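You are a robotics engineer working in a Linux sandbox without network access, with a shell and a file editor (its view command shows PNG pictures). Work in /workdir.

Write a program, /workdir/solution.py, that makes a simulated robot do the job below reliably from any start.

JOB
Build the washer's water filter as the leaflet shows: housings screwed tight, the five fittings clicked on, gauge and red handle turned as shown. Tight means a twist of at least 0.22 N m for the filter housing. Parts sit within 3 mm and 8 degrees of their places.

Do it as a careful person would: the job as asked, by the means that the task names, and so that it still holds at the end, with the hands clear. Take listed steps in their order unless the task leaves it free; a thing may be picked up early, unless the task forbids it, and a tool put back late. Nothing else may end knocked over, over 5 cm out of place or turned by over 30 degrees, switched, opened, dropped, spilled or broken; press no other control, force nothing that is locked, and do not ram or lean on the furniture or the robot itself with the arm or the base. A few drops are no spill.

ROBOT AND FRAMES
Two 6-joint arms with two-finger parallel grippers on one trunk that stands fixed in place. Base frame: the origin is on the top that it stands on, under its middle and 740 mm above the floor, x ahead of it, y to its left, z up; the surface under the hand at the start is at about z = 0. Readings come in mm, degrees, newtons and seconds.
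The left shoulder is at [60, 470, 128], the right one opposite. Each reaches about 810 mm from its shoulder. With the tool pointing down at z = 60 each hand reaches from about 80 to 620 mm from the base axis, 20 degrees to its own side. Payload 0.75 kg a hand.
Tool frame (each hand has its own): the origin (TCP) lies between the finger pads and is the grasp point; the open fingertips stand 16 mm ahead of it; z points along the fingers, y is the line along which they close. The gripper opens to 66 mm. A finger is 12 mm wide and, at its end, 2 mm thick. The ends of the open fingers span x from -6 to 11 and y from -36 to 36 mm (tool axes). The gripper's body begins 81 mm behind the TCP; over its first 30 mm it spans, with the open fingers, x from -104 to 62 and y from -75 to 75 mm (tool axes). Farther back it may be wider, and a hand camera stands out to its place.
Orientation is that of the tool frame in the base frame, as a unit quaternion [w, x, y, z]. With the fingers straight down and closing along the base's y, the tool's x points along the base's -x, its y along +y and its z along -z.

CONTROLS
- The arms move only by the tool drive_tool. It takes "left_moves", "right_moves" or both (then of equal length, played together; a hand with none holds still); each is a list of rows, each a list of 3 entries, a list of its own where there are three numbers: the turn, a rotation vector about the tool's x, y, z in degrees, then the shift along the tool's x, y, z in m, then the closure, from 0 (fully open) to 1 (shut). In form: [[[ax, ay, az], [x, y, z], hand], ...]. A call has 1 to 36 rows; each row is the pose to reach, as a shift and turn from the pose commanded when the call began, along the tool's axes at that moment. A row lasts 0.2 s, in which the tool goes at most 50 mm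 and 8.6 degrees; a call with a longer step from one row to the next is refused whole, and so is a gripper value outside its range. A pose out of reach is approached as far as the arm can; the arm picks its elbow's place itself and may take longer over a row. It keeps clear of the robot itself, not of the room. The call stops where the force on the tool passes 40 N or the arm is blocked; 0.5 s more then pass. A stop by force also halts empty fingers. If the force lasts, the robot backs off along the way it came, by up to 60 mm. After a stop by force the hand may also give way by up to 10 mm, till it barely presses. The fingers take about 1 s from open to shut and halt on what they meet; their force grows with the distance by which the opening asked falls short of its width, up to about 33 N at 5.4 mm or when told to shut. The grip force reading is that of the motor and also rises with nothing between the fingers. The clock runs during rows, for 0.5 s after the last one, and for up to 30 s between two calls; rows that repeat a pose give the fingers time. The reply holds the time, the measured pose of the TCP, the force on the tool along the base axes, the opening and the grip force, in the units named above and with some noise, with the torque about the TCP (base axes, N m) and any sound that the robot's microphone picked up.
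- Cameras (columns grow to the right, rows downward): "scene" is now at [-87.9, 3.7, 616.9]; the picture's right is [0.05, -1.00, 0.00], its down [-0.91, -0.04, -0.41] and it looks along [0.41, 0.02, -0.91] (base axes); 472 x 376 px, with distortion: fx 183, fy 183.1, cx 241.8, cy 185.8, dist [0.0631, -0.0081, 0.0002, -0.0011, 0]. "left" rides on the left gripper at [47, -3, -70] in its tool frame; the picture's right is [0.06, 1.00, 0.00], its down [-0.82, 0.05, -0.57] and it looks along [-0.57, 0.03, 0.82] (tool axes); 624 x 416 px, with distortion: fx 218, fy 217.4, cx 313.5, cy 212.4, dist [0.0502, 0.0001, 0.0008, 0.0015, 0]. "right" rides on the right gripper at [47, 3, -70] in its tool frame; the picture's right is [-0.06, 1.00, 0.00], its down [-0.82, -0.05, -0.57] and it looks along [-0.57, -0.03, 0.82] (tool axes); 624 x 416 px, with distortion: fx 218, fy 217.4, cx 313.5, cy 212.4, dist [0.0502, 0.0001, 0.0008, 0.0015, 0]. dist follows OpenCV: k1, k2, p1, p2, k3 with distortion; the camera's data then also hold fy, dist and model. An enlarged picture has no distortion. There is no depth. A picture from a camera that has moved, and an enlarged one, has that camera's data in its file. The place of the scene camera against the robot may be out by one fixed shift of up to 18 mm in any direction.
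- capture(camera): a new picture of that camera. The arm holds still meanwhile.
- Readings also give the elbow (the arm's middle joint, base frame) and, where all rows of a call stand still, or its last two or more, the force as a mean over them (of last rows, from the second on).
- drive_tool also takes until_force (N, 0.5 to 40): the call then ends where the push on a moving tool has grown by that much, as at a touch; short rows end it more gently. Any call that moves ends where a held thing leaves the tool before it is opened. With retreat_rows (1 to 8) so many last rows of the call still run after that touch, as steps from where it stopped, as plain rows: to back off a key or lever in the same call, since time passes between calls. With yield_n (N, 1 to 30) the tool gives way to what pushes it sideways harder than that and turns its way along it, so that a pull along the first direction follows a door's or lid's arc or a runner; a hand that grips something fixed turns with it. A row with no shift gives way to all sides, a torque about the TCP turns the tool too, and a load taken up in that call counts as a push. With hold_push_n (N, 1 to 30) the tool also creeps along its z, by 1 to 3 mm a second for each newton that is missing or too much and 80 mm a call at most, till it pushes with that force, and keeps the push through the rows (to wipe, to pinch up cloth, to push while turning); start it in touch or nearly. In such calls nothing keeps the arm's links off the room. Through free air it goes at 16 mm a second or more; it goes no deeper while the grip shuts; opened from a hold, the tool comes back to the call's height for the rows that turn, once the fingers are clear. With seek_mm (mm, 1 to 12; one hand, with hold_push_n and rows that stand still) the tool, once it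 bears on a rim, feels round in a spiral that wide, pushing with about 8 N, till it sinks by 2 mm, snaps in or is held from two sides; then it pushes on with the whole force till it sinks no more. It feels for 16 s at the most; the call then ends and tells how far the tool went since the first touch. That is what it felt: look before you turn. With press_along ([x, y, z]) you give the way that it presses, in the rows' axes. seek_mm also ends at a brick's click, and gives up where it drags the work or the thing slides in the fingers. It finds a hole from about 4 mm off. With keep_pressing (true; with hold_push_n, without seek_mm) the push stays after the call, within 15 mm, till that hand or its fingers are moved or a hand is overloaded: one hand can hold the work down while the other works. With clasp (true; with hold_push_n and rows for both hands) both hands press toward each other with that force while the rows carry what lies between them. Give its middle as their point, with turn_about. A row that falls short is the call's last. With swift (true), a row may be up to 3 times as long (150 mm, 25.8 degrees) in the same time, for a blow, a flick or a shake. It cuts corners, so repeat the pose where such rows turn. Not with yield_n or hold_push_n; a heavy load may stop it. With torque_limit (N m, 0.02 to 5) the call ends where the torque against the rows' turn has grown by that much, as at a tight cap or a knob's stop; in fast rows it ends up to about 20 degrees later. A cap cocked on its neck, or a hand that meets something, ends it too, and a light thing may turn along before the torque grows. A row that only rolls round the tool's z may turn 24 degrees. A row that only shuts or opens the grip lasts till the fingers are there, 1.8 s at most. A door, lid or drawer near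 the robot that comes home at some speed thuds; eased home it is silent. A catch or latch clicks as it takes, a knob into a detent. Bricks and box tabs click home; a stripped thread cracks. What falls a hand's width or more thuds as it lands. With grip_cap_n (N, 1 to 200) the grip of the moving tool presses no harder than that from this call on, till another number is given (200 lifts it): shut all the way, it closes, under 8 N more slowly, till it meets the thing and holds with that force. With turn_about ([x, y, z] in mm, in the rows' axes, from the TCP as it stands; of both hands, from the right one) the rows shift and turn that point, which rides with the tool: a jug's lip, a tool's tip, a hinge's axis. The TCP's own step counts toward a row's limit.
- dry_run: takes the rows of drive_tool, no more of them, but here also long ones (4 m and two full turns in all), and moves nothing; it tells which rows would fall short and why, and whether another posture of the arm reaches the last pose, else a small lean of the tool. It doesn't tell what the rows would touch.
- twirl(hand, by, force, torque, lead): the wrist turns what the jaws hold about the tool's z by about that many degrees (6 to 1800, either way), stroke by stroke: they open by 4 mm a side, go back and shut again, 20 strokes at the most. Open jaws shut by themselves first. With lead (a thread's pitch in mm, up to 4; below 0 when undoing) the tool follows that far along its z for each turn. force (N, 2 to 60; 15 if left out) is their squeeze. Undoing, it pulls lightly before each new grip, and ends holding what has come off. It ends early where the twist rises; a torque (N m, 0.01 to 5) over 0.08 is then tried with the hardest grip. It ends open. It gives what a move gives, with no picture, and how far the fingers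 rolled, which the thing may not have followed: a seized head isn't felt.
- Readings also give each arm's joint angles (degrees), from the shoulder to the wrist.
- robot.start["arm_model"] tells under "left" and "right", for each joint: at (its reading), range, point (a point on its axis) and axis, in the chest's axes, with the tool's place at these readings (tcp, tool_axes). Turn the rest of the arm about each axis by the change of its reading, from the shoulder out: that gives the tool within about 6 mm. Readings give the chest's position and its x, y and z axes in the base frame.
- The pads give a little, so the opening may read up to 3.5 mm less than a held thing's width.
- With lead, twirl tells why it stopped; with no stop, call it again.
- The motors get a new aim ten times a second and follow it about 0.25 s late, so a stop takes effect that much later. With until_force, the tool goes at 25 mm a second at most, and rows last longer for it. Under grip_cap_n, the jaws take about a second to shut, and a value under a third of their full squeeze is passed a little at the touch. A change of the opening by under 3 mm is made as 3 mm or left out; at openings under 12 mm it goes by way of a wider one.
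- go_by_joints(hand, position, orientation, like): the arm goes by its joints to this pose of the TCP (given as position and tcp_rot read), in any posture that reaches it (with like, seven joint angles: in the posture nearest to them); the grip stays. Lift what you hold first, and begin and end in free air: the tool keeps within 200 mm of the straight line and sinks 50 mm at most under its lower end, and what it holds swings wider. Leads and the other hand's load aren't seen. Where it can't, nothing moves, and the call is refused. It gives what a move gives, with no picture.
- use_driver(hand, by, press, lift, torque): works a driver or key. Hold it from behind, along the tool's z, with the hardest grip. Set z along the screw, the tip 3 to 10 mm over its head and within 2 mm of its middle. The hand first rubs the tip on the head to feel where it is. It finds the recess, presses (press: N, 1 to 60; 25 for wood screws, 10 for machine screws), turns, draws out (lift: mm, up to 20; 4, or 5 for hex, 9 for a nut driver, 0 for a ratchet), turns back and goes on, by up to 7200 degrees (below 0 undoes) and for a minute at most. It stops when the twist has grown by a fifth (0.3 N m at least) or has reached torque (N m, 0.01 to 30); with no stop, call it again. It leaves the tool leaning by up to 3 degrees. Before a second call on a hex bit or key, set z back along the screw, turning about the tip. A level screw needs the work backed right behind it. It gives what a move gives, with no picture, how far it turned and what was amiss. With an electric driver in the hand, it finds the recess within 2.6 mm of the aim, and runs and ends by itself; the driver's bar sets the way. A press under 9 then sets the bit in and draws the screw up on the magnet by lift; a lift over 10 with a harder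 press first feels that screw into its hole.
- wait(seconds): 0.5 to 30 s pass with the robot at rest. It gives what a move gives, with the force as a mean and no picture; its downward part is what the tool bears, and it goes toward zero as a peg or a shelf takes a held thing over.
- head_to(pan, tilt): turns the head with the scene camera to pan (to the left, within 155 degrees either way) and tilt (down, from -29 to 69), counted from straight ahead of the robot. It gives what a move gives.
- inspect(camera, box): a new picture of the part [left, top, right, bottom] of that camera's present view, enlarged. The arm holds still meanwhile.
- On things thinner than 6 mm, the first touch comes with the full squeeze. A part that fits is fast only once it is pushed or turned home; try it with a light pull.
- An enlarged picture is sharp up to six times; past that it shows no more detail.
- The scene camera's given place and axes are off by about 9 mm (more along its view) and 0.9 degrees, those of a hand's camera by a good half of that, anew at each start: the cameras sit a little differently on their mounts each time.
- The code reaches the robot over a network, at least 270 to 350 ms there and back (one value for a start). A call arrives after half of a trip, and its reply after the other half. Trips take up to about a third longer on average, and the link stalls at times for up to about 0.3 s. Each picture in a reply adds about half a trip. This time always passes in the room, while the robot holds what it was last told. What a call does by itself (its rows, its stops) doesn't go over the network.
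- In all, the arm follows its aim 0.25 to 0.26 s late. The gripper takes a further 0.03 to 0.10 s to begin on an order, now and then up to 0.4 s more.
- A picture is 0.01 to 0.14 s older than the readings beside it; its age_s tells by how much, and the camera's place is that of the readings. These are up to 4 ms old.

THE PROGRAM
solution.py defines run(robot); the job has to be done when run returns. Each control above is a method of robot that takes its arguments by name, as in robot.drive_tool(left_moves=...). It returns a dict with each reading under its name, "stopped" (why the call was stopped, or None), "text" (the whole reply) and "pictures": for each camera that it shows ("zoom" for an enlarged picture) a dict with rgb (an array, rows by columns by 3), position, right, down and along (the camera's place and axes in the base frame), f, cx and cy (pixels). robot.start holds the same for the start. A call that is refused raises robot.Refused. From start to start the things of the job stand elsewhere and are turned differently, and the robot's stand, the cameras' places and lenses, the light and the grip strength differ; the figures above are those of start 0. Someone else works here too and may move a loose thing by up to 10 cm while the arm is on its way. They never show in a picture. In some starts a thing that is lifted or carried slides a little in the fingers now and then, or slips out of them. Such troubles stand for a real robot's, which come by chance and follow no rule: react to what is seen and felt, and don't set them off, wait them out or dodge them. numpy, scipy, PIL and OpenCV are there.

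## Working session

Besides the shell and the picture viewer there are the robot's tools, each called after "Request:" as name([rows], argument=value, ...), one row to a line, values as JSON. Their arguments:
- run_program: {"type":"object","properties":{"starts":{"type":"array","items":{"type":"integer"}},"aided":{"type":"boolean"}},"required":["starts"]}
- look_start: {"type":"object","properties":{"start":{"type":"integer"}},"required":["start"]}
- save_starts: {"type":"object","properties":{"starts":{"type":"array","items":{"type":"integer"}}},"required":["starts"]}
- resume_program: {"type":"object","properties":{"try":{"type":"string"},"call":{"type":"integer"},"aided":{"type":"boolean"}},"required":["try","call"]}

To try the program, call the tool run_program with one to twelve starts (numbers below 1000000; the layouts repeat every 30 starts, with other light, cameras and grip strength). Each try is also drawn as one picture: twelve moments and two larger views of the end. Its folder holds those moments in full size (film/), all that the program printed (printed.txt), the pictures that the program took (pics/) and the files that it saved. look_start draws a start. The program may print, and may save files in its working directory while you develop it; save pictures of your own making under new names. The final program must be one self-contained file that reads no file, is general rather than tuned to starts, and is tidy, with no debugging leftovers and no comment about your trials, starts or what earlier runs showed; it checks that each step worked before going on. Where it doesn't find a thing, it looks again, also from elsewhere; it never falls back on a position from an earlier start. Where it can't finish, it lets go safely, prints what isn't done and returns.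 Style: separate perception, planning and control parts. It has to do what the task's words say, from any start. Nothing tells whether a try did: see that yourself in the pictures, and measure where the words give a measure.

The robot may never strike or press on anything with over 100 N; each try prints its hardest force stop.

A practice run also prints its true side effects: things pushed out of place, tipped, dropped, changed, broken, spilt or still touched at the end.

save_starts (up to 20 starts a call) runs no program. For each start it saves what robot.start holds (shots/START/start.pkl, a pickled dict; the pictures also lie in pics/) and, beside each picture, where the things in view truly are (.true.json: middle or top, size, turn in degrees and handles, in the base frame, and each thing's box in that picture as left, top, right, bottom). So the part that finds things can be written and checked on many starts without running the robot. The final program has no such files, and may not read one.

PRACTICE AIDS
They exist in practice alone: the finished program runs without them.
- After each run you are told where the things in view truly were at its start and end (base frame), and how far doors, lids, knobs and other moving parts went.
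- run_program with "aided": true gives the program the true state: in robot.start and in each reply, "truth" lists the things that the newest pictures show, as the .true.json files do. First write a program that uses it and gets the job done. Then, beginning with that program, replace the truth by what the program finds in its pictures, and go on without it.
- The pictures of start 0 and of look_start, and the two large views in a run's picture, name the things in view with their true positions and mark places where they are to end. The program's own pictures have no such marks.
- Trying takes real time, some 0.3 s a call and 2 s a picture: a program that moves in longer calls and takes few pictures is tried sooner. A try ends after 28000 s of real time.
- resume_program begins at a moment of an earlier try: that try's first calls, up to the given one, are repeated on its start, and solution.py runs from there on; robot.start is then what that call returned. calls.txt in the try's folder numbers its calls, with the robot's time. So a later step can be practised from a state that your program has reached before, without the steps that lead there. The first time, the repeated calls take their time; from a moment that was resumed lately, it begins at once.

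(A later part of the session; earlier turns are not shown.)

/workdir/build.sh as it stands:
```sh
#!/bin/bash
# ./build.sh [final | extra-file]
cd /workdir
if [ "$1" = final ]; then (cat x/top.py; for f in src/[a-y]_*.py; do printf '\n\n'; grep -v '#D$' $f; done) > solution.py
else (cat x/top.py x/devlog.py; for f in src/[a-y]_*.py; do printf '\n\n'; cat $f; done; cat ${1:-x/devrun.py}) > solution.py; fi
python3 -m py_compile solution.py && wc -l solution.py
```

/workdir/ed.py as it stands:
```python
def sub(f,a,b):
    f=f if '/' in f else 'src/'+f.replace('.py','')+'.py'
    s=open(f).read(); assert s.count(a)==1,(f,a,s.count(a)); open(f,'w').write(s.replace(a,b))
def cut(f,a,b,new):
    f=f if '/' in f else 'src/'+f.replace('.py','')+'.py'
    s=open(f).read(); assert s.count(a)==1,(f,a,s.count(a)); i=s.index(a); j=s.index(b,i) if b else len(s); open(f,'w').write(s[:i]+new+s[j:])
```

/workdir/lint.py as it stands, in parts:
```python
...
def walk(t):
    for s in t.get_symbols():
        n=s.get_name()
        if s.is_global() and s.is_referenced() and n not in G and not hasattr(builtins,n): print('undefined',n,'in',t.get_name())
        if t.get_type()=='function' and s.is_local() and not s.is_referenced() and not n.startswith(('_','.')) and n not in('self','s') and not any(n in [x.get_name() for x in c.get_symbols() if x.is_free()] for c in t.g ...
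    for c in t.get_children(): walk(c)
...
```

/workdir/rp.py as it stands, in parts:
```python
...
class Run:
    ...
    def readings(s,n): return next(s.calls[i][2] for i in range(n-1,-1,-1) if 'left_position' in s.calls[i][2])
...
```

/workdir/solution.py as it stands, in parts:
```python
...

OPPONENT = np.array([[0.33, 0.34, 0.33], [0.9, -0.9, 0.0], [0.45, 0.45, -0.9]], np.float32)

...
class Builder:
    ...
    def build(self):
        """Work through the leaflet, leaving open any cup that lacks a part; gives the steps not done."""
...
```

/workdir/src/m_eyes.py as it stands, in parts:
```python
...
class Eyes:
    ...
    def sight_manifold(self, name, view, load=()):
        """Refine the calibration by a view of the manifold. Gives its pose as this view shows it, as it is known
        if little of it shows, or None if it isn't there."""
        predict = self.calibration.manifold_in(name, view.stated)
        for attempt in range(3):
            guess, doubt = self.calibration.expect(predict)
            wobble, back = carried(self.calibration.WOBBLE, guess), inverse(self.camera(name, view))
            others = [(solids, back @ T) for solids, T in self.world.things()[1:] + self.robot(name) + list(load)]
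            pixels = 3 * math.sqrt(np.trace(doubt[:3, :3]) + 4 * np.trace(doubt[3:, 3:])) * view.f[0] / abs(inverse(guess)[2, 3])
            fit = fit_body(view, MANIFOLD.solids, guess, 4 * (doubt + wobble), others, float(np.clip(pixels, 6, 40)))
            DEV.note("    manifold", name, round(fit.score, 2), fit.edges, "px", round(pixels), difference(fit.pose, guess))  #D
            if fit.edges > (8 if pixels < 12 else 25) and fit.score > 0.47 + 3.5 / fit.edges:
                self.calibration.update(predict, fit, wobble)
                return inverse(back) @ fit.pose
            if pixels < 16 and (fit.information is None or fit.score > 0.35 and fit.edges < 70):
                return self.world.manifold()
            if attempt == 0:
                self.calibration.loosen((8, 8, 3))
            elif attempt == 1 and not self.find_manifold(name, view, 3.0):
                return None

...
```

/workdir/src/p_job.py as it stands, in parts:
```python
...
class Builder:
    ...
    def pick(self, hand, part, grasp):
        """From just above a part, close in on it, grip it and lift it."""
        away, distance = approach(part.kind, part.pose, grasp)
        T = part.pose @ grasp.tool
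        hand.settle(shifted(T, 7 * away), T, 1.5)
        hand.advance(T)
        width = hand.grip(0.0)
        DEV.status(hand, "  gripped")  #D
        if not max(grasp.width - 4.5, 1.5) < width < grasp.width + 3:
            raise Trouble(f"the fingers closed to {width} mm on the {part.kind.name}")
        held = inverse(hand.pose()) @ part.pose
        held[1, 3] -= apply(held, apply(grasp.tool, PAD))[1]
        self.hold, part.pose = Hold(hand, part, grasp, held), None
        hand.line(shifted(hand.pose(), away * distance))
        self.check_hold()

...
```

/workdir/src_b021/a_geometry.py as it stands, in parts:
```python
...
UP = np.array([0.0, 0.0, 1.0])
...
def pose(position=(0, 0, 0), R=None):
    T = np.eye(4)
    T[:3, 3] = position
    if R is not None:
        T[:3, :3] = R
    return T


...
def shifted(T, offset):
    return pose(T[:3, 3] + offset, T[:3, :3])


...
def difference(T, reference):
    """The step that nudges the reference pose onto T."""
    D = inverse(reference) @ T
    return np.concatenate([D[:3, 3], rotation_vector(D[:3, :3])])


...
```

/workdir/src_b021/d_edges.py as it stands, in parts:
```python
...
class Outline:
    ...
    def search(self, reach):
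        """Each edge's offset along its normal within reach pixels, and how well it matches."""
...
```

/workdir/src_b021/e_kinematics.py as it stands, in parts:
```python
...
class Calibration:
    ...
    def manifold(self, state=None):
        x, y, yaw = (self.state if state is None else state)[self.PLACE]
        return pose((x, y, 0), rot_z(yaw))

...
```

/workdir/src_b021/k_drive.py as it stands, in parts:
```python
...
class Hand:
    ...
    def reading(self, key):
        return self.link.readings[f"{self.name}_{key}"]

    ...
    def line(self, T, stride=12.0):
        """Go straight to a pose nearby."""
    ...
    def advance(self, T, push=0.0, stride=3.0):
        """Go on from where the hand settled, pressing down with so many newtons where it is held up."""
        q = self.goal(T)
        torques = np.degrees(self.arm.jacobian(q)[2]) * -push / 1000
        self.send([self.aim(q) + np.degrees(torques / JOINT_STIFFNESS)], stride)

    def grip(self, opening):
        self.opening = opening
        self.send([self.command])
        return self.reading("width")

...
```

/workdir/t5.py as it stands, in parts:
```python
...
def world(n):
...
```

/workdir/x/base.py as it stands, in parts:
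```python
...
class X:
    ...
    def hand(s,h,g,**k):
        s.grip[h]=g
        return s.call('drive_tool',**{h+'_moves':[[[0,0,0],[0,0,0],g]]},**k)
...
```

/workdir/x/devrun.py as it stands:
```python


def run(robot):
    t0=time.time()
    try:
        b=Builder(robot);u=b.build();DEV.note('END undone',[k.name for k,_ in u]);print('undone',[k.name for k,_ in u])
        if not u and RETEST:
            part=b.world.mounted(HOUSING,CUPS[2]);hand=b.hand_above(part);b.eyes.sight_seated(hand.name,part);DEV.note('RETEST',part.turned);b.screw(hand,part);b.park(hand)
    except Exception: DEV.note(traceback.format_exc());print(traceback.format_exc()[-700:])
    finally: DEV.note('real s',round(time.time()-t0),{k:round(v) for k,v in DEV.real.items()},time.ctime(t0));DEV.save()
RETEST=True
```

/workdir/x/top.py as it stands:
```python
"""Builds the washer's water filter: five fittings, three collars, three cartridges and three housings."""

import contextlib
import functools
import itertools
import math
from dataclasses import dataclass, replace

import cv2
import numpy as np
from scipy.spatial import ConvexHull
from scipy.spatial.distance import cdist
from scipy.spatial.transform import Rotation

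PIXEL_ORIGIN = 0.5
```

```bash
cd /workdir; cat > t1.py <<'E'
from rp import *
import glob
rows=[]
for d in sorted(glob.glob('runs/02[13]_*')):
    if not os.path.exists(d+'/log.pkl'): continue
    R=Run(d[5:]);cur=None
    for l in open(d+'/log.txt'):
        m=re.search(r' move (.*?) (left|right) lean (\S+)',l)
        if m: cur=m.groups()
        if ' gripped ' in l:
            n=int(l.split()[0]);h=cur[1];a,b,c=[R.readings(k) for k in (n-2,n-1,n)]
            rows.append((b[h+'_wrist_force'][2],a[h+'_wrist_force'][2],c[h+'_wrist_force'][2],np.linalg.norm(c[h+'_wrist_force']),b[h+'_position'][2]-a[h+'_position'][2],b[h+'_joint angles'][3],d[9:],n,cur))
A=np.array([r[:6] for r in rows]);print(len(A),np.percentile(A,[5,50,90,99],axis=0))
for r in sorted(rows,key=lambda r:-r[0])[:14]: print(np.array(r[:6]),r[6:])
print()
for r in sorted(rows,key=lambda r:-r[3])[:8]: print(np.array(r[:6]),r[6:])
E
python3 t1.py; ./lg 023_start42 1085 1105 settle | cut -c1-170; ./lg 023_start48 316 326 'settle|push' | cut -c1-170;  ./lg 023_start36 880 935 'settle|push' | cut -c1-170
```

```text
549 [[  3.4    2.94   2.5    4.86  -7.9   50.82]
 [  4.8    4.7    6.9    7.71  -6.8  111.6 ]
 [  6.1    5.9   10.7   11.65  -5.9  143.7 ]
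 [ 10.43   6.6   13.05  15.77  -3.9  154.36]]
[ 19.     2.8   10.    12.57  -2.4  139.7 ] ('start41', 313, ('valve handle', 'right', '-48'))
[ 15.    3.5  10.3  11.2  -4.7 147.6] ('start33', 434, ('valve handle', 'right', '48'))
[ 12.3    5.3    8.3    9.87  -3.9  156.  ] ('start6', 406, ('valve handle', 'right', '-48'))
[ 12.3    4.3    7.6    8.45  -4.4  147.5 ] ('start36', 398, ('valve handle', 'right', '-48'))
[ 12.     5.1    7.9    9.36  -6.9  137.6 ] ('start35', 615, ('valve handle', 'right', '102'))
[ 11.2    4.1   11.6   13.29  -5.5  113.3 ] ('start33', 275, ('inlet coupling', 'left', '55'))
[  9.6    2.4    5.4    5.97  -4.1  128.5 ] ('start14', 193, ('valve handle', 'left', '48'))
[ 8.9   5.2   8.2   9.34 -6.7  59.4 ] ('start9', 173, ('valve handle', 'left', '55'))
[  8.6   5.1  10.6  10.6  -3.4 116.4] ('start7', 137, ('valve handle', 'right', '-90'))
[  8.3    4.9    6.7    7.76  -5.8  142.1 ] ('start30', 295, ('valve handle', 'right', '48'))
[  7.7    7.1    9.5    9.78  -6.7  155.  ] ('start13', 64, ('inlet coupling', 'right', '-102'))
[  7.5    5.    12.1   12.28  -6.9  146.7 ] ('start36', 750, ('collar', 'left', '0'))
[  7.5    5.8   11.7   11.73  -6.5  147.6 ] ('start40', 890, ('collar', 'left', '0'))
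[  7.3    3.2    7.5    7.56  -5.   110.9 ] ('start7', 176, ('valve handle', 'right', '-48'))

[ 2.    4.8  -0.1  24.02 -9.4  39.2 ] ('start15', 526, ('bleed cap', 'left', '0'))
[ 4.3   4.2  13.8  20.55 -4.8  57.5 ] ('start36', 1318, ('housing', 'right', '0'))
[ 3.2   2.4  13.   17.98 -6.8  60.2 ] ('start30', 894, ('housing', 'left', '0'))
[ 4.    4.3  12.9  17.09 -6.1  60.8 ] ('start41', 1292, ('housing', 'right', '0'))
[ 4.7   4.7  12.8  16.87 -7.   63.5 ] ('start17', 697, ('carbon cartridge', 'right', '0'))
[ 3.6   3.7   0.8  16.26 -6.6  43.7 ] ('start15', 690, ('collar', 'left', '0'))
[ 5.    4.1  13.3  15.24 -7.6  89.  ] ('start42', 1151, ('resin cartridge', 'right', '0'))
[ 5.6   4.3  12.   15.13 -6.4  73.  ] ('start8', 747, ('resin cartridge', 'right', '0'))
1087     push 0.0 height 44.3 off [-0.11  0.15] F [11.1, 19.7, 5.3] Tz 0.02 w 22.4 0.2
1088     push 0.0 height 44.1 off [-0.61  0.65] F [11.7, 19.9, 6.5] Tz 0.05 w 22.6 0.7
1089     push 4.0 height 44.1 off [-0.68  0.16] F [10.1, 20.3, 7.6] Tz 0.02 w 22.2 0.1
1090     push 8.0 height 44.1 off [-1.04 -0.94] F [-0.9, -2.7, 0.8] Tz 0.02 w 22.1 0.0
1091     push 12.0 height 43.8 off [-1.51 -1.84] F [6.2, 12.0, 11.9] Tz 0.0 w 22.4 0.4
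1092     push 16.0 height 43.7 off [-1.51 -1.94] F [-9.1, -15.0, -0.6] Tz 0.01 w 22.4 0.1
1093     push 20.0 height 43.7 off [-1.51 -1.84] F [-5.3, -6.8, 8.1] Tz -0.03 w 22.4 0.4
1094     push 24.0 height 43.4 off [-1.21 -1.63] F [-6.6, -10.0, 9.9] Tz 0.07 w 22.4 0.3
1095     push 28.0 height 43.2 off [-0.93 -1.23] F [-9.0, -14.3, 11.7] Tz 0.06 w 22.4 0.1
1096     push 32.0 height 39.6 off [-1.42 -0.72] F [-9.0, -11.7, 12.8] Tz 0.02 w 22.7 0.6
1097     push 32.0 height 39.6 off [-1.32 -0.52] F [-2.9, -1.6, 20.3] Tz 0.01 w 22.7 1.4
1098     push 36.0 height 37.0 off [-1.7  -0.02] F [0.3, 9.1, 26.9] Tz -0.03 w 22.7 0.6
1099    !! drive_tool stopped in row 1 (right hand): the force on the tool passed its limit at 40 N (the readings are from after the stop); the commanded pose i
1099     push 36.0 height 36.6 off [-2.    0.08] F [-1.0, -2.1, 0.2] Tz -0.02 w 22.6 1.2
1103     manifold right 0.93 154 px 5 [-0.05  0.29 -0.11  0.06 -0.03  0.03]
1103     seated 0.89 70 [-1.15 -0.95 -0.44  1.73 -0.23 -0.  ] -0.06 TRUE xy [-0.1  0.5] z [34.0, 128.0] yaw 11 tilt 3 mani [275.0, -73.0] -97.0
1103 == carbon cartridge (0.0, 28.0)
1103  move carbon cartridge right lean 0 cost 4.3 -> None
 317     part [(443, 0.6, 0.83)] [-0.02  0.07 -0.24  0.11 -0.02  0.15] err [-1.8 -0.7 -1.2] tilt 0/0
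 320   gripped F [-1.2, 1.0, 6.5] Tz -0.02 w 23.4 29.1
 322     held 0.69 109 [ 0.58 -0.38  0.01  0.11  0.07 -0.  ] g [ 1.79 -0.05 20.15]
 324     manifold right 0.49 71 px 4 [ 0.91 -0.77 -0.32 -0.1  -0.07  0.06]
 324     manifold right 0.48 70 px 53 [ 0.9  -0.78 -0.29 -0.09 -0.01  0.07]
 324   manifold search []
 324 TROUBLE the manifold is not where it was
 326   put down at [180. -90.   0.] 0
 882     part [(528, 0.57, 0.77)] [-0.44  0.42 -2.84 -0.06  0.02  0.02] err [ 0.5  0.6 -0.5] tilt 0/0
 885     part [(543, 0.62, 0.75)] [-0.12  0.33 -0.17 -0.08 -0.06  0.05] err [ 0.2  0.5 -0.6] tilt 0/0
 888   gripped F [-0.1, -1.1, 8.3] Tz 0.02 w 3.5 33.1
 890     held 0.91 193 [-0.42 -0.09 -0.1   0.56 -0.17  0.05] g [ 3.3  24.76 19.45]
 892     manifold right 0.79 103 px 3 [ 0.94  0.41 -0.08 -0.06  0.03 -0.09]
 892     held 0.89 190 [ 0.01 -0.02  0.08  0.01 -0.01 -0.  ] g [ 3.28 24.74 19.37]
 892     miss [ 1.15  1.15 18.14  0.19 -0.14  0.14]
 894     manifold right 0.73 82 px 2 [ 0.32  0.16 -0.38 -0.04  0.06 -0.05]
 894     held 0.88 188 [ 0.02  0.   -0.06  0.05  0.09 -0.01] g [ 3.27 24.75 19.43]
 894     miss [-0.35 -0.32  5.37  0.24  0.3  -0.1 ]
 904     manifold right 0.87 126 px 6 [ 0.01  0.3  -0.13  0.08  0.   -0.2 ]
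 904     seated 0.79 93 [-0.24 -0.97  1.36  0.65  0.92  0.01] 0.36 TRUE xy [0.6 1.9] z [34.0, 43.0] yaw -179 tilt 0 mani [206.0, -45.0] -84.0
 904 == sediment cartridge (-88.0, 28.0)
 904  move sediment cartridge right lean 0 cost 6.6 -> None
 907     part [(1677, 0.74, 0.86)] [-3.4   1.14  0.14  0.16  0.73 -0.6 ] err [ 0.7  2.3 -1.3] tilt 0/0
 910     part [(1725, 0.66, 0.69)] [ 0.11 -0.08  0.1  -0.03  0.21 -0.2 ] err [ 1.   2.3 -1.2] tilt 0/0
 913   gripped F [1.2, -4.1, 4.8] Tz -0.06 w 33.0 33.0
 915     held 0.77 188 [-0.48 -0.53 -0.15  0.04 -0.03  0.  ] g [ 1.82  0.33 80.5 ]
 915 TROUBLE there is no free way for the arm
 917   put down at [  60. -150.    0.] 0
 921     held 0.75 184 [-0.39 -0.    0.02  0.02  0.22 -0.  ] g [ 1.54  0.05 80.49]
 923     lowered 0.5 [-0.58 -1.34  0.26] F [0.4, 1.5, 3.5] Tz -0.01 w 33.0 32.6
 924     lowered -1.5 [-0.59 -1.34 -0.54] F [0.4, -0.4, 12.3] Tz -0.01 w 33.0 32.7
 925     lowered -3.5 [-0.59 -1.24 -0.54] F [0.0, -1.0, 17.5] Tz 0.01 w 33.0 33.2
 929     part [(1836, 0.81, 0.58)] [-0.28  0.19 -0.72 -0.24  0.75  0.  ] err [ 0.3  1.2 -0.7] tilt 0/0
```

```bash
cd /workdir; python3 - <<'E'
from ed import *
sub('p_job','''        hand.advance(T)
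        width = hand.grip(0.0)
''','''        free = hand.reading("wrist_force")[2]
        hand.advance(T)
        if hand.reading("wrist_force")[2] > free + 6:       # a fingertip bears on something
            hand.line(shifted(hand.pose(), 1.5 * UP))
        width = hand.grip(0.0)
''')
sub('m_eyes','''            if pixels < 16 and (fit.information is None or fit.score > 0.35 and fit.edges < 70):
                return self.world.manifold()
''','''            glimpse = pixels < 16 and (fit.information is None or fit.score > 0.35 and fit.edges < 70)
            unmoved = attempt == 1 and fit.score > 0.35 and np.linalg.norm(difference(fit.pose, guess)[:3]) < 3
            if glimpse or unmoved:
                return self.world.manifold()
''')
E
cat src/a_geometry.py; sed -n '/^class Outline/,$p' src/d_edges.py | tail -n +19; sed -n '1,/^class Calibration/p' src/e_kinematics.py; ./build.sh final; python3 lint.py
```

```text
# ======================================================================================
# Geometry (millimetres and degrees throughout; a pose is a 4 x 4 matrix)
# ======================================================================================

UP = np.array([0.0, 0.0, 1.0])
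TOOL_DOWN = np.diag([-1.0, 1.0, -1.0])


def unit(v):
    v = np.asarray(v, float)
    return v / np.maximum(np.linalg.norm(v, axis=-1, keepdims=True), 1e-12)


def wrap(angle, period=360.0):
    return (angle + period / 2) % period - period / 2


def rotation(vector):
    return cv2.Rodrigues(np.radians(np.asarray(vector, float)))[0]


def rotation_vector(R):
    return Rotation.from_matrix(R).as_rotvec(degrees=True)


def rot_y(angle):
    c, s = math.cos(math.radians(angle)), math.sin(math.radians(angle))
    return np.array([[c, 0, s], [0, 1, 0], [-s, 0, c]])


def rot_z(angle):
    c, s = math.cos(math.radians(angle)), math.sin(math.radians(angle))
    return np.array([[c, -s, 0], [s, c, 0], [0, 0, 1]])


def pose(position=(0, 0, 0), R=None):
    T = np.eye(4)
    T[:3, 3] = position
    if R is not None:
        T[:3, :3] = R
    return T


def inverse(T):
    return pose(-T[:3, :3].T @ T[:3, 3], T[:3, :3].T)


def apply(T, points):
    return np.asarray(points, float) @ T[:3, :3].T + T[:3, 3]


def shifted(T, offset):
    return pose(T[:3, 3] + offset, T[:3, :3])


def nudged(T, step):
    """The pose moved by [shift, rotation vector], both along its own axes."""
    return T @ pose(step[:3], rotation(step[3:]))


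def difference(T, reference):
    """The step that nudges the reference pose onto T."""
    D = inverse(reference) @ T
    return np.concatenate([D[:3, 3], rotation_vector(D[:3, :3])])


def heading(v):
    return math.degrees(math.atan2(v[1], v[0]))


def angle_between(a, b):
    return math.degrees(math.acos(float(np.clip(np.dot(unit(a), unit(b)), -1, 1))))


def turn_onto(a, b):
    """The shortest rotation that takes direction a onto direction b."""
    return rotation(unit(np.cross(a, b)) * angle_between(a, b))


def tool_axes(yaw, tilt=0.0):
    """Fingers down, the camera looking along yaw; a positive tilt swings the fingertips that way."""
    return rot_z(yaw) @ rot_y(-tilt) @ TOOL_DOWN
        keep = (depth[:len(seen)] > reach - 0.4) & (other_depth.reshape(3, -1).min(0) > reach - 1.0)
        keep &= np.linalg.norm(step, axis=1) > 22
        pixels = view.project(seen)
        along = unit(view.project(seen + 0.05 * tangents) - pixels)
        normals = np.stack([-along[:, 1], along[:, 0]], 1)
        normals *= np.sign(np.sum(normals * (view.project(rays + across) - pixels), 1))[:, None]
        self.view, self.kept = view, keep
        self.points, self.pixels, self.normals, self.step = points[keep], pixels[keep], normals[keep], step[keep]

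    def __len__(self):
        return len(self.points)

    def likeness(self, change):
        """How much measured changes of colour (edges x places x 3) resemble the expected steps, 0 to 1."""
        size = np.linalg.norm(self.step, axis=1)[:, None]
        along = np.einsum("ijk,ik->ij", change, self.step) / size
        cosine = along / (np.linalg.norm(change, axis=2) + 2.0)
        return np.clip(along / (0.3 * size), 0, 1) * np.clip((cosine - 0.45) / 0.35, 0, 1), along

    def search(self, reach):
        """Each edge's offset along its normal within reach pixels, and how well it matches."""
        stride = 0.5 if reach < 8 else 1.0
        offsets = np.arange(-reach - 2, reach + 2.01, stride)
        places = self.pixels[:, None] + offsets[None, :, None] * self.normals[:, None]
        profile = self.view.sample(places)
        gap = round(1 / stride)
        likeness, along = self.likeness(profile[:, 2 * gap:] - profile[:, :-2 * gap])
        offsets, rows = offsets[gap + 1:-gap - 1], np.arange(len(self))
        before, here, after = along[:, :-2], along[:, 1:-1], along[:, 2:]
        likeness = likeness[:, 1:-1] * (here >= before) * (here > after)
        strength = np.sqrt(np.clip(here / np.linalg.norm(self.step, axis=1)[:, None], 0, 1))
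        best = np.argmax(likeness * strength / (1 + (offsets / reach) ** 2), 1)
        a, b, c = before[rows, best], here[rows, best], after[rows, best]
        fraction = np.clip(0.5 * (a - c) / np.minimum(a - 2 * b + c, -1e-6), -0.5, 0.5)
        return offsets[best] + stride * fraction, likeness[rows, best]

    def best_shift(self, reach):
        """The shift of the whole outline, within reach pixels, that matches best, and its score."""
        stride = max(1.5, reach / 16)
        smooth = cv2.GaussianBlur(self.view.colour, (0, 0), 0.4 * stride)
        line = np.arange(-round(reach / stride), round(reach / stride) + 1) * stride
        shifts = np.stack(np.meshgrid(line, line), -1).reshape(-1, 2)
        places = self.pixels[:, None] + shifts[None]
        gap = stride * self.normals[:, None]
        change = self.view.sample(places + gap, smooth) - self.view.sample(places - gap, smooth)
        score = self.likeness(change)[0].mean(0) * (1 - 0.15 * np.sum(shifts ** 2, 1) / reach ** 2)
        return shifts[score.argmax()], score.max()

    def jacobian(self, T):
        """Pixels along each normal for each unit of a nudge of the body."""
        moved = [self.view.project(apply(nudged(T, 0.01 * e), self.points)) for e in np.eye(6)]
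        return np.einsum("kij,ij->ik", np.array(moved) - self.pixels, self.normals) / 0.01


@dataclass
class Fit:
    """A body's pose in the camera's frame, the share and number of its edges found, and the pose's weight."""
    pose: np.ndarray
    score: float = 0.0
    edges: int = 0
    information: np.ndarray = None


def fit_body(view, solids, guess, prior, others=(), reach=6.0):
    """Pull the body's outline onto the picture's edges; prior is the guess's covariance, along its own axes."""
    T, firmness = guess, np.linalg.inv(prior)
    if reach > 8:
        outline = Outline(view, solids, T, others, density=5.0)
        if len(outline) < 8:
            return Fit(T)
        J = outline.jacobian(T)
        shift = outline.normals @ outline.best_shift(reach)[0]
        T = nudged(T, np.linalg.solve(J.T @ J / len(J) + firmness, J.T @ shift / len(J)))
    fit = Fit(T)
    first = float(np.clip(reach / 3, min(reach, 6), 14))
    for span in (first, (first + 2) / 2, 3.0, 2.0):
        outline = Outline(view, solids, T, others)
        if len(outline) < 8:
            return Fit(T)
        offset, likeness = outline.search(span)
        J, step = outline.jacobian(T), np.zeros(6)
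        noise = (0.25 * span) ** 2 * max(1.0, len(J) / 40)
        for scale in span * np.array([1.0, 0.7, 0.5, 0.35, 0.3]):
            weight = likeness / (1 + ((offset - J @ step) / scale) ** 2) ** 2
            information = J.T @ (J * weight[:, None]) / noise
            pull = J.T @ (weight * offset) / noise - firmness @ difference(T, guess)
            step = np.linalg.solve(information + firmness, pull)
        T = nudged(T, step)
        found = likeness * (np.abs(offset - J @ step) < 1.2)
        fit = Fit(T, float(found.mean()), int(found.sum()), information)
    return fit


def spread(shift, turn):
    """A covariance from standard deviations: a number or three for the shift, and the same for the turn."""
    return np.diag(np.concatenate([np.ones(3) * shift, np.ones(3) * turn]) ** 2)


def carried(covariance, T):
    """The covariance of a frame's pose, as that of a body which stands at T in that frame."""
    R, p = T[:3, :3], T[:3, 3]
    A = np.zeros((6, 6))
    A[:3, :3] = A[3:, 3:] = R.T
    A[:3, 3:] = R.T @ np.cross(p, np.eye(3)) * (np.pi / 180)
    return A @ covariance @ A.T
# ======================================================================================
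# The arms' kinematics, and what the pictures tell about their errors
# ======================================================================================

HANDS = ("left", "right")
UPPER_ARM, FOREARM, HAND_LENGTH = np.array([60.0, 0.0, 300.0]), 300.0, 200.0


class Linkage:
    """An arm of six joints: waist, shoulder, elbow, forearm roll, wrist pitch and wrist roll."""

    def __init__(self, start, hand):
        model = start["arm_model"][hand]
        self.shoulder = np.array(model["point"][1]) + UP * start["chest position"][2]
        self.sense = float(np.sign(model["axis"][0][2]))
        self.limits = np.array(model["range"], float)[[0, 1, 3, 4, 5, 6]]

    def chain(self, q):
        """Elbow, wrist and tool pose."""
        upper = rot_z(self.sense * q[0]) @ rot_y(q[1])
        fore = upper @ rot_y(q[2])
        R = fore @ rot_z(self.sense * q[3]) @ rot_y(q[4]) @ rot_z(self.sense * q[5])
        elbow = self.shoulder + upper @ UPPER_ARM
        wrist = elbow + FOREARM * fore[:, 2]
        return elbow, wrist, pose(wrist + HAND_LENGTH * R[:, 2], R)

    def tool(self, q):
        return self.chain(q)[2]

    def joints(self, T):
        """The elbow-up joint angles for a tool pose, or None beyond the arm's length."""
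        wrist = T[:3, 3] - HAND_LENGTH * T[:3, 2] - self.shoulder
        upper, crook = np.linalg.norm(UPPER_ARM), heading(UPPER_ARM[[2, 0]])
        cosine = (wrist @ wrist - upper ** 2 - FOREARM ** 2) / (2 * upper * FOREARM)
        if abs(cosine) > 1:
            return None
        bend, waist = math.acos(cosine), heading(wrist)
        lean = heading((wrist[2], math.hypot(*wrist[:2])))
        shoulder = lean - heading((upper + FOREARM * cosine, FOREARM * math.sin(bend))) - crook
        elbow = math.degrees(bend) + crook
        R = (rot_z(waist) @ rot_y(shoulder + elbow)).T @ T[:3, :3]
        roll, spin = heading(R[:2, 2]), heading((-R[2, 0], R[2, 1]))
        pitch = heading((R[2, 2], math.hypot(R[0, 2], R[1, 2])))
        return np.array([self.sense * waist, shoulder, elbow, self.sense * roll, pitch, self.sense * spin])

    def slack(self, q):
        """Degrees to the nearest joint limit, the stretched elbow or the straight wrist."""
        if q is None:
            return -90.0
        return min((q - self.limits[:, 0]).min(), (self.limits[:, 1] - q).min(), q[2] - 22, q[4] - 15, 110 - abs(q[3]))

    def jacobian(self, q):
        """Shift and turn of the tool along the base's axes for each degree of each joint."""
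        T = self.tool(q)
        moved = [self.tool(q + 0.01 * e) for e in np.eye(6)]
        return np.array([[*(U - T)[:3, 3], *rotation_vector(U[:3, :3] @ T[:3, :3].T)] for U in moved]).T / 0.01


def gravity_load(q):
    """The weight's moment about each joint, in shares of a typical one."""
    upper, fore, roll, pitch = np.radians([q[1] + 11.3, q[1] + q[2], q[3], q[4]])
    hand = math.sin(fore) * math.cos(pitch) + math.cos(fore) * math.sin(pitch) * math.cos(roll)
    tip = math.cos(fore) * math.sin(pitch) + math.sin(fore) * math.cos(pitch) * math.cos(roll)
    return np.array([0, math.sin(upper) + 0.6 * math.sin(fore) + 0.15 * hand, math.sin(fore) + 0.25 * hand,
                     -math.sin(fore) * math.sin(pitch) * math.sin(roll), tip, 0])


def high_posture(q):
    """The hand drawn in and up, with the waist and the wrist's roll as they are."""
    return q[0], -25, 85, 0, 100, q[5]


def tool_reading(reply, hand):
    w, x, y, z = reply[hand + "_tcp_rot"]
    return pose(reply[hand + "_position"], Rotation.from_quat([x, y, z, w]).as_matrix())


class Calibration:
2252 solution.py
unused eye in outline
unused corners in box
unused z in box
unused spacing in skin
unused profile in handle_solids
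unused y in handle_solids
unused spacing in __init__
unused T in jacobian
unused T in jacobian
unused start in __init__
unused place in perches
unused tilt in perches
unused middles in seeds
unused kind in loose
unused without in things
unused T in station
unused away in station
unused T in raised
unused spins in mounting_grasps
unused sides in mounting_grasps
unused leans in handling_grasps
unused backs in snug_grasps
unused top in access
unused closure in moves
unused origin in send
unused up in vertical
unused spot in lambda
unused spot in lambda
unused view in sight_fingers
unused solids in sight_fingers
unused prior in sight_fingers
unused back in sight_held
unused back in sight_seated
unused prior in sight_seated
unused postures in put_down
unused look in line_up
unused spot in hand_above
long lines [311, 887, 1142, 1836, 2147]
```

```bash
cd /workdir; python3 - <<'E'
from ed import *
s=open('src/e_kinematics.py').read();i=s.index('class Calibration:')
bar='# '+'='*86+'\n'
open('src/e_sightings.py','w').write(bar+"# Perception: what the pictures tell about the errors of the arms and the cameras\n"+bar+'\n\n'+s[i:])
open('src/e_kinematics.py','w').write(s[:i].rstrip()+'\n')
sub('e_kinematics',"# The arms' kinematics, and what the pictures tell about their errors","# The arms' kinematics")
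sub('d_edges','''OPPONENT = np.array(''','''PIXEL_ORIGIN = 0.5      # the cameras' data count from the first pixel's corner, the arrays from its middle
OPPONENT = np.array(''')
open('x/top.py','w').write('''"""Builds the washer's water filter: five fittings, three collars, three cartridges and three housings.

Perception fits solid models of the things to the pictures, and learns the errors of the arms and the cameras from
views of the manifold. Planning chooses hands, grasps, resting places and routes. Control carries out one step of the
leaflet after the other, checks each by sight, sound or twist, and looks round and tries again if one goes wrong.
"""

import contextlib
import functools
import itertools
import math
from dataclasses import dataclass, replace

import cv2
import numpy as np
from scipy.spatial import ConvexHull
from scipy.spatial.distance import cdist
from scipy.spatial.transform import Rotation
''')
open('build.sh','w').write('''#!/bin/bash
# ./build.sh [final | extra-file]
cd /workdir
F=$(for n in a_geometry b_solids c_models e_kinematics d_edges e_sightings f_finder m_eyes g_world h_planner k_drive p_job; do echo src/$n.py; done)
if [ "$1" = final ]; then (cat x/top.py; for f in $F; do printf '\\n\\n'; grep -v '#D$' $f; done) > solution.py
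else (cat x/top.py x/devlog.py; for f in $F; do printf '\\n\\n'; cat $f; done; cat ${1:-x/devrun.py}) > solution.py; fi
python3 -m py_compile solution.py && wc -l solution.py
''')
sub('x/devrun.py','RETEST=True','RETEST=False')
E
./build.sh final; awk 'length>124{print NR": "length}' solution.py | wc -l;  awk 'length>128{print NR": "$0}' solution.py; python3 - <<'E'
import ast,re
s=open('/workdir/solution.py').read();t=ast.parse(s)
names=[]
for n in ast.walk(t):
    if isinstance(n,(ast.FunctionDef,ast.ClassDef)): names.append(n.name)
    if isinstance(n,ast.Name) and isinstance(n.ctx,ast.Store): names.append(n.id)
    if isinstance(n,ast.Attribute) and isinstance(n.ctx,ast.Store): names.append(n.attr)
    if isinstance(n,ast.arg): names.append(n.arg)
print([n for n in set(names) if len(re.findall(r'\b'+n+r'\b',s))<2])
for f in ast.walk(t):
    if isinstance(f,ast.FunctionDef):
        st={n.id for n in ast.walk(f) if isinstance(n,ast.Name) and isinstance(n.ctx,ast.Store)}|{a.arg for a in f.args.args}
        ld={n.id for n in ast.walk(f) if isinstance(n,ast.Name) and isinstance(n.ctx,ast.Load)}
        if st-ld-{'_','self'}: print(f.name,st-ld)
E
```

```text
2261 solution.py
17
314:                                 Tube(20.5, 19.2, 34.2, (105, 98, 75), (125, 122, 105)), Tube(18.9, 33.2, 34.3, shade(WHITE, 1.08))],
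859:             self.gains[colour] = self.strange * (1.1 * resemblance(self.tints, tint(colour)) - 0.1) - against * (1 - self.strange)
896:         _, _, stats, middles = cv2.connectedComponentsWithStats(cv2.morphologyEx(mask.astype(np.uint8), cv2.MORPH_OPEN, np.ones((2, 2))))
1057:         fits = [fit_body(view, solids, inverse(nudged(nominal, [0, 0, z, 0, 0, 0])), prior, reach=24) for z in range(-20, 21, 4)]
1070:             pixels = 3 * math.sqrt(np.trace(doubt[:3, :3]) + 4 * np.trace(doubt[3:, 3:])) * view.f[0] / abs(inverse(guess)[2, 3])
1347:     return [grasp_at(kind, spin, lean, side) for lean in ((0, 15) if kind is HOUSING else (0,)) for spin in spins for side in sides]
1845:         looks = ((110, 0, 0, 190), (110, -80, 0, 150), (60, 80, 0, 150), (40, 0, 25, 150), (120, 30, -25, 170), (170, -30, 15, 150))
2156:         roll, last = longest_run(range(-155, 156, 10), lambda roll: min(room.gaps(hand.arm.joints(tool_at(roll)), OPEN_WIDTH)) > 3)
['__len__', 'kept']
outline {'eye'}
line_up {'look'}
```

```bash
cd /workdir; grep -n "kept" *.py src/*.py | grep -v solution | head -3; awk 'length>120 && length<=128{print NR": "$0}' solution.py | cut -c1-140
```

```text
src/d_edges.py:97:        self.view, self.kept = view, keep
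318: SEDIMENT, CARBON, RESIN = map(cartridge, ("sediment cartridge", "carbon cartridge", "resin cartridge"), (YELLOW, BLACK, GREEN))
319: HOUSING = Kind("housing", [Tube(27.0, 0, 15.8, NAVY, NAVY, 23.7, shade(NAVY, 0.7)), Tube(26.0, 15.8, 70.1, CLEAR, bore=24.0),
514:     return View(dict(rgb=rgb, f=eye[2], cx=left, cy=top, position=eye, right=[0, -1, 0], down=[-1, 0, 0], along=[0, 0, -1]))
780:     """Poses against its seat in which a part may have stopped on its way down: the handle also turned, a collar askew."""
850:             self.strange[at] = np.minimum(self.strange[at], 1 - resemblance(self.tints[at], tints[rows, columns], 0.25, 0.6))
875:         low, high = np.maximum(corners.min(0), 0).astype(int), np.minimum(corners.max(0) + 2, self.shape[::-1]).astype(int)
964:         reply = self.link.call("capture", camera=name) if box is None else self.link.call("inspect", camera=name, box=box)
987:         """Convincing finds of a part, the best first: large, mostly in the picture, and if leaning, beside something."""
1027:             self.world.leaflet = pose(scan.ground(scan.pixel(apply(find.pose, foot)), foot[2]) - R @ (foot + [0, 6, 0]), R)
1048:             if lost and cast(bodies, eye, unit(towards)[None])[0][0] < np.linalg.norm(towards) - kind.radius - kind.height:
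1096:         finds = [scan.refine(kind, T if closely else scan.match(kind, T, 14).pose, 2.5 if closely else 4.0) for T in guesses]
1167:     """A loose part has a pose in the base frame, unless it is lost or held; a mounted one has a seat on the manifold."""
1211:         places = [(part, part.pose if part.seat is None else M @ part.seat) for part in self.parts if part is not without]
1267:         return min(self.AMPLE, (self.space.distances(points, self.AMPLE + 44) - radii).min()), (points[:, 2] - radii).min()
1305:                 if (gap(*path[:2]) > min(margin, gap(first, first) - 2) and gap(*path[-2:]) > min(margin, gap(last, last) - 2)
1337:         return Grasp(pose(UP * (kind.grip - FINGERTIP + 0.09 * abs(lean)) - R @ (3.6, side * 25, FINGERTIP), R), width, lean)
1362:     return [grasp for up in ups for lean in leans for grasp in (grasp_at(kind, up, -lean), grasp_at(kind, up + 180, lean))]
1393:     """A part to be taken by a hand. Given a posture, it is put down so, maybe aside from a point; else it is mounted."""
1546:     """The next move towards mounting a part of this kind. If there is none, it or a neighbour goes to a roomier place."""
1557:         gaps = {other: np.linalg.norm((other.kind.middle(other.pose) - here)[:2]) - other.kind.height / 3 for other in others}
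1637:         path = np.concatenate([np.linspace(self.command, high_posture(q), 17)[1:], np.linspace(high_posture(q), q, 13)[1:]])
1808:         return Room(hand.arm, self.world.things() + self.world.fixtures() + arm_bodies(other.arm, other.joints(), OPEN_WIDTH))
2007:         """Bring the held part over its seat, by sight; gives the tool's pose for each height, and the present height."""
2172:             step = min(last - roll, 1.0 if twist > 0.12 else float(np.clip(remaining, 2.0 if remaining > -50 else 4.0, 80.0)))
```

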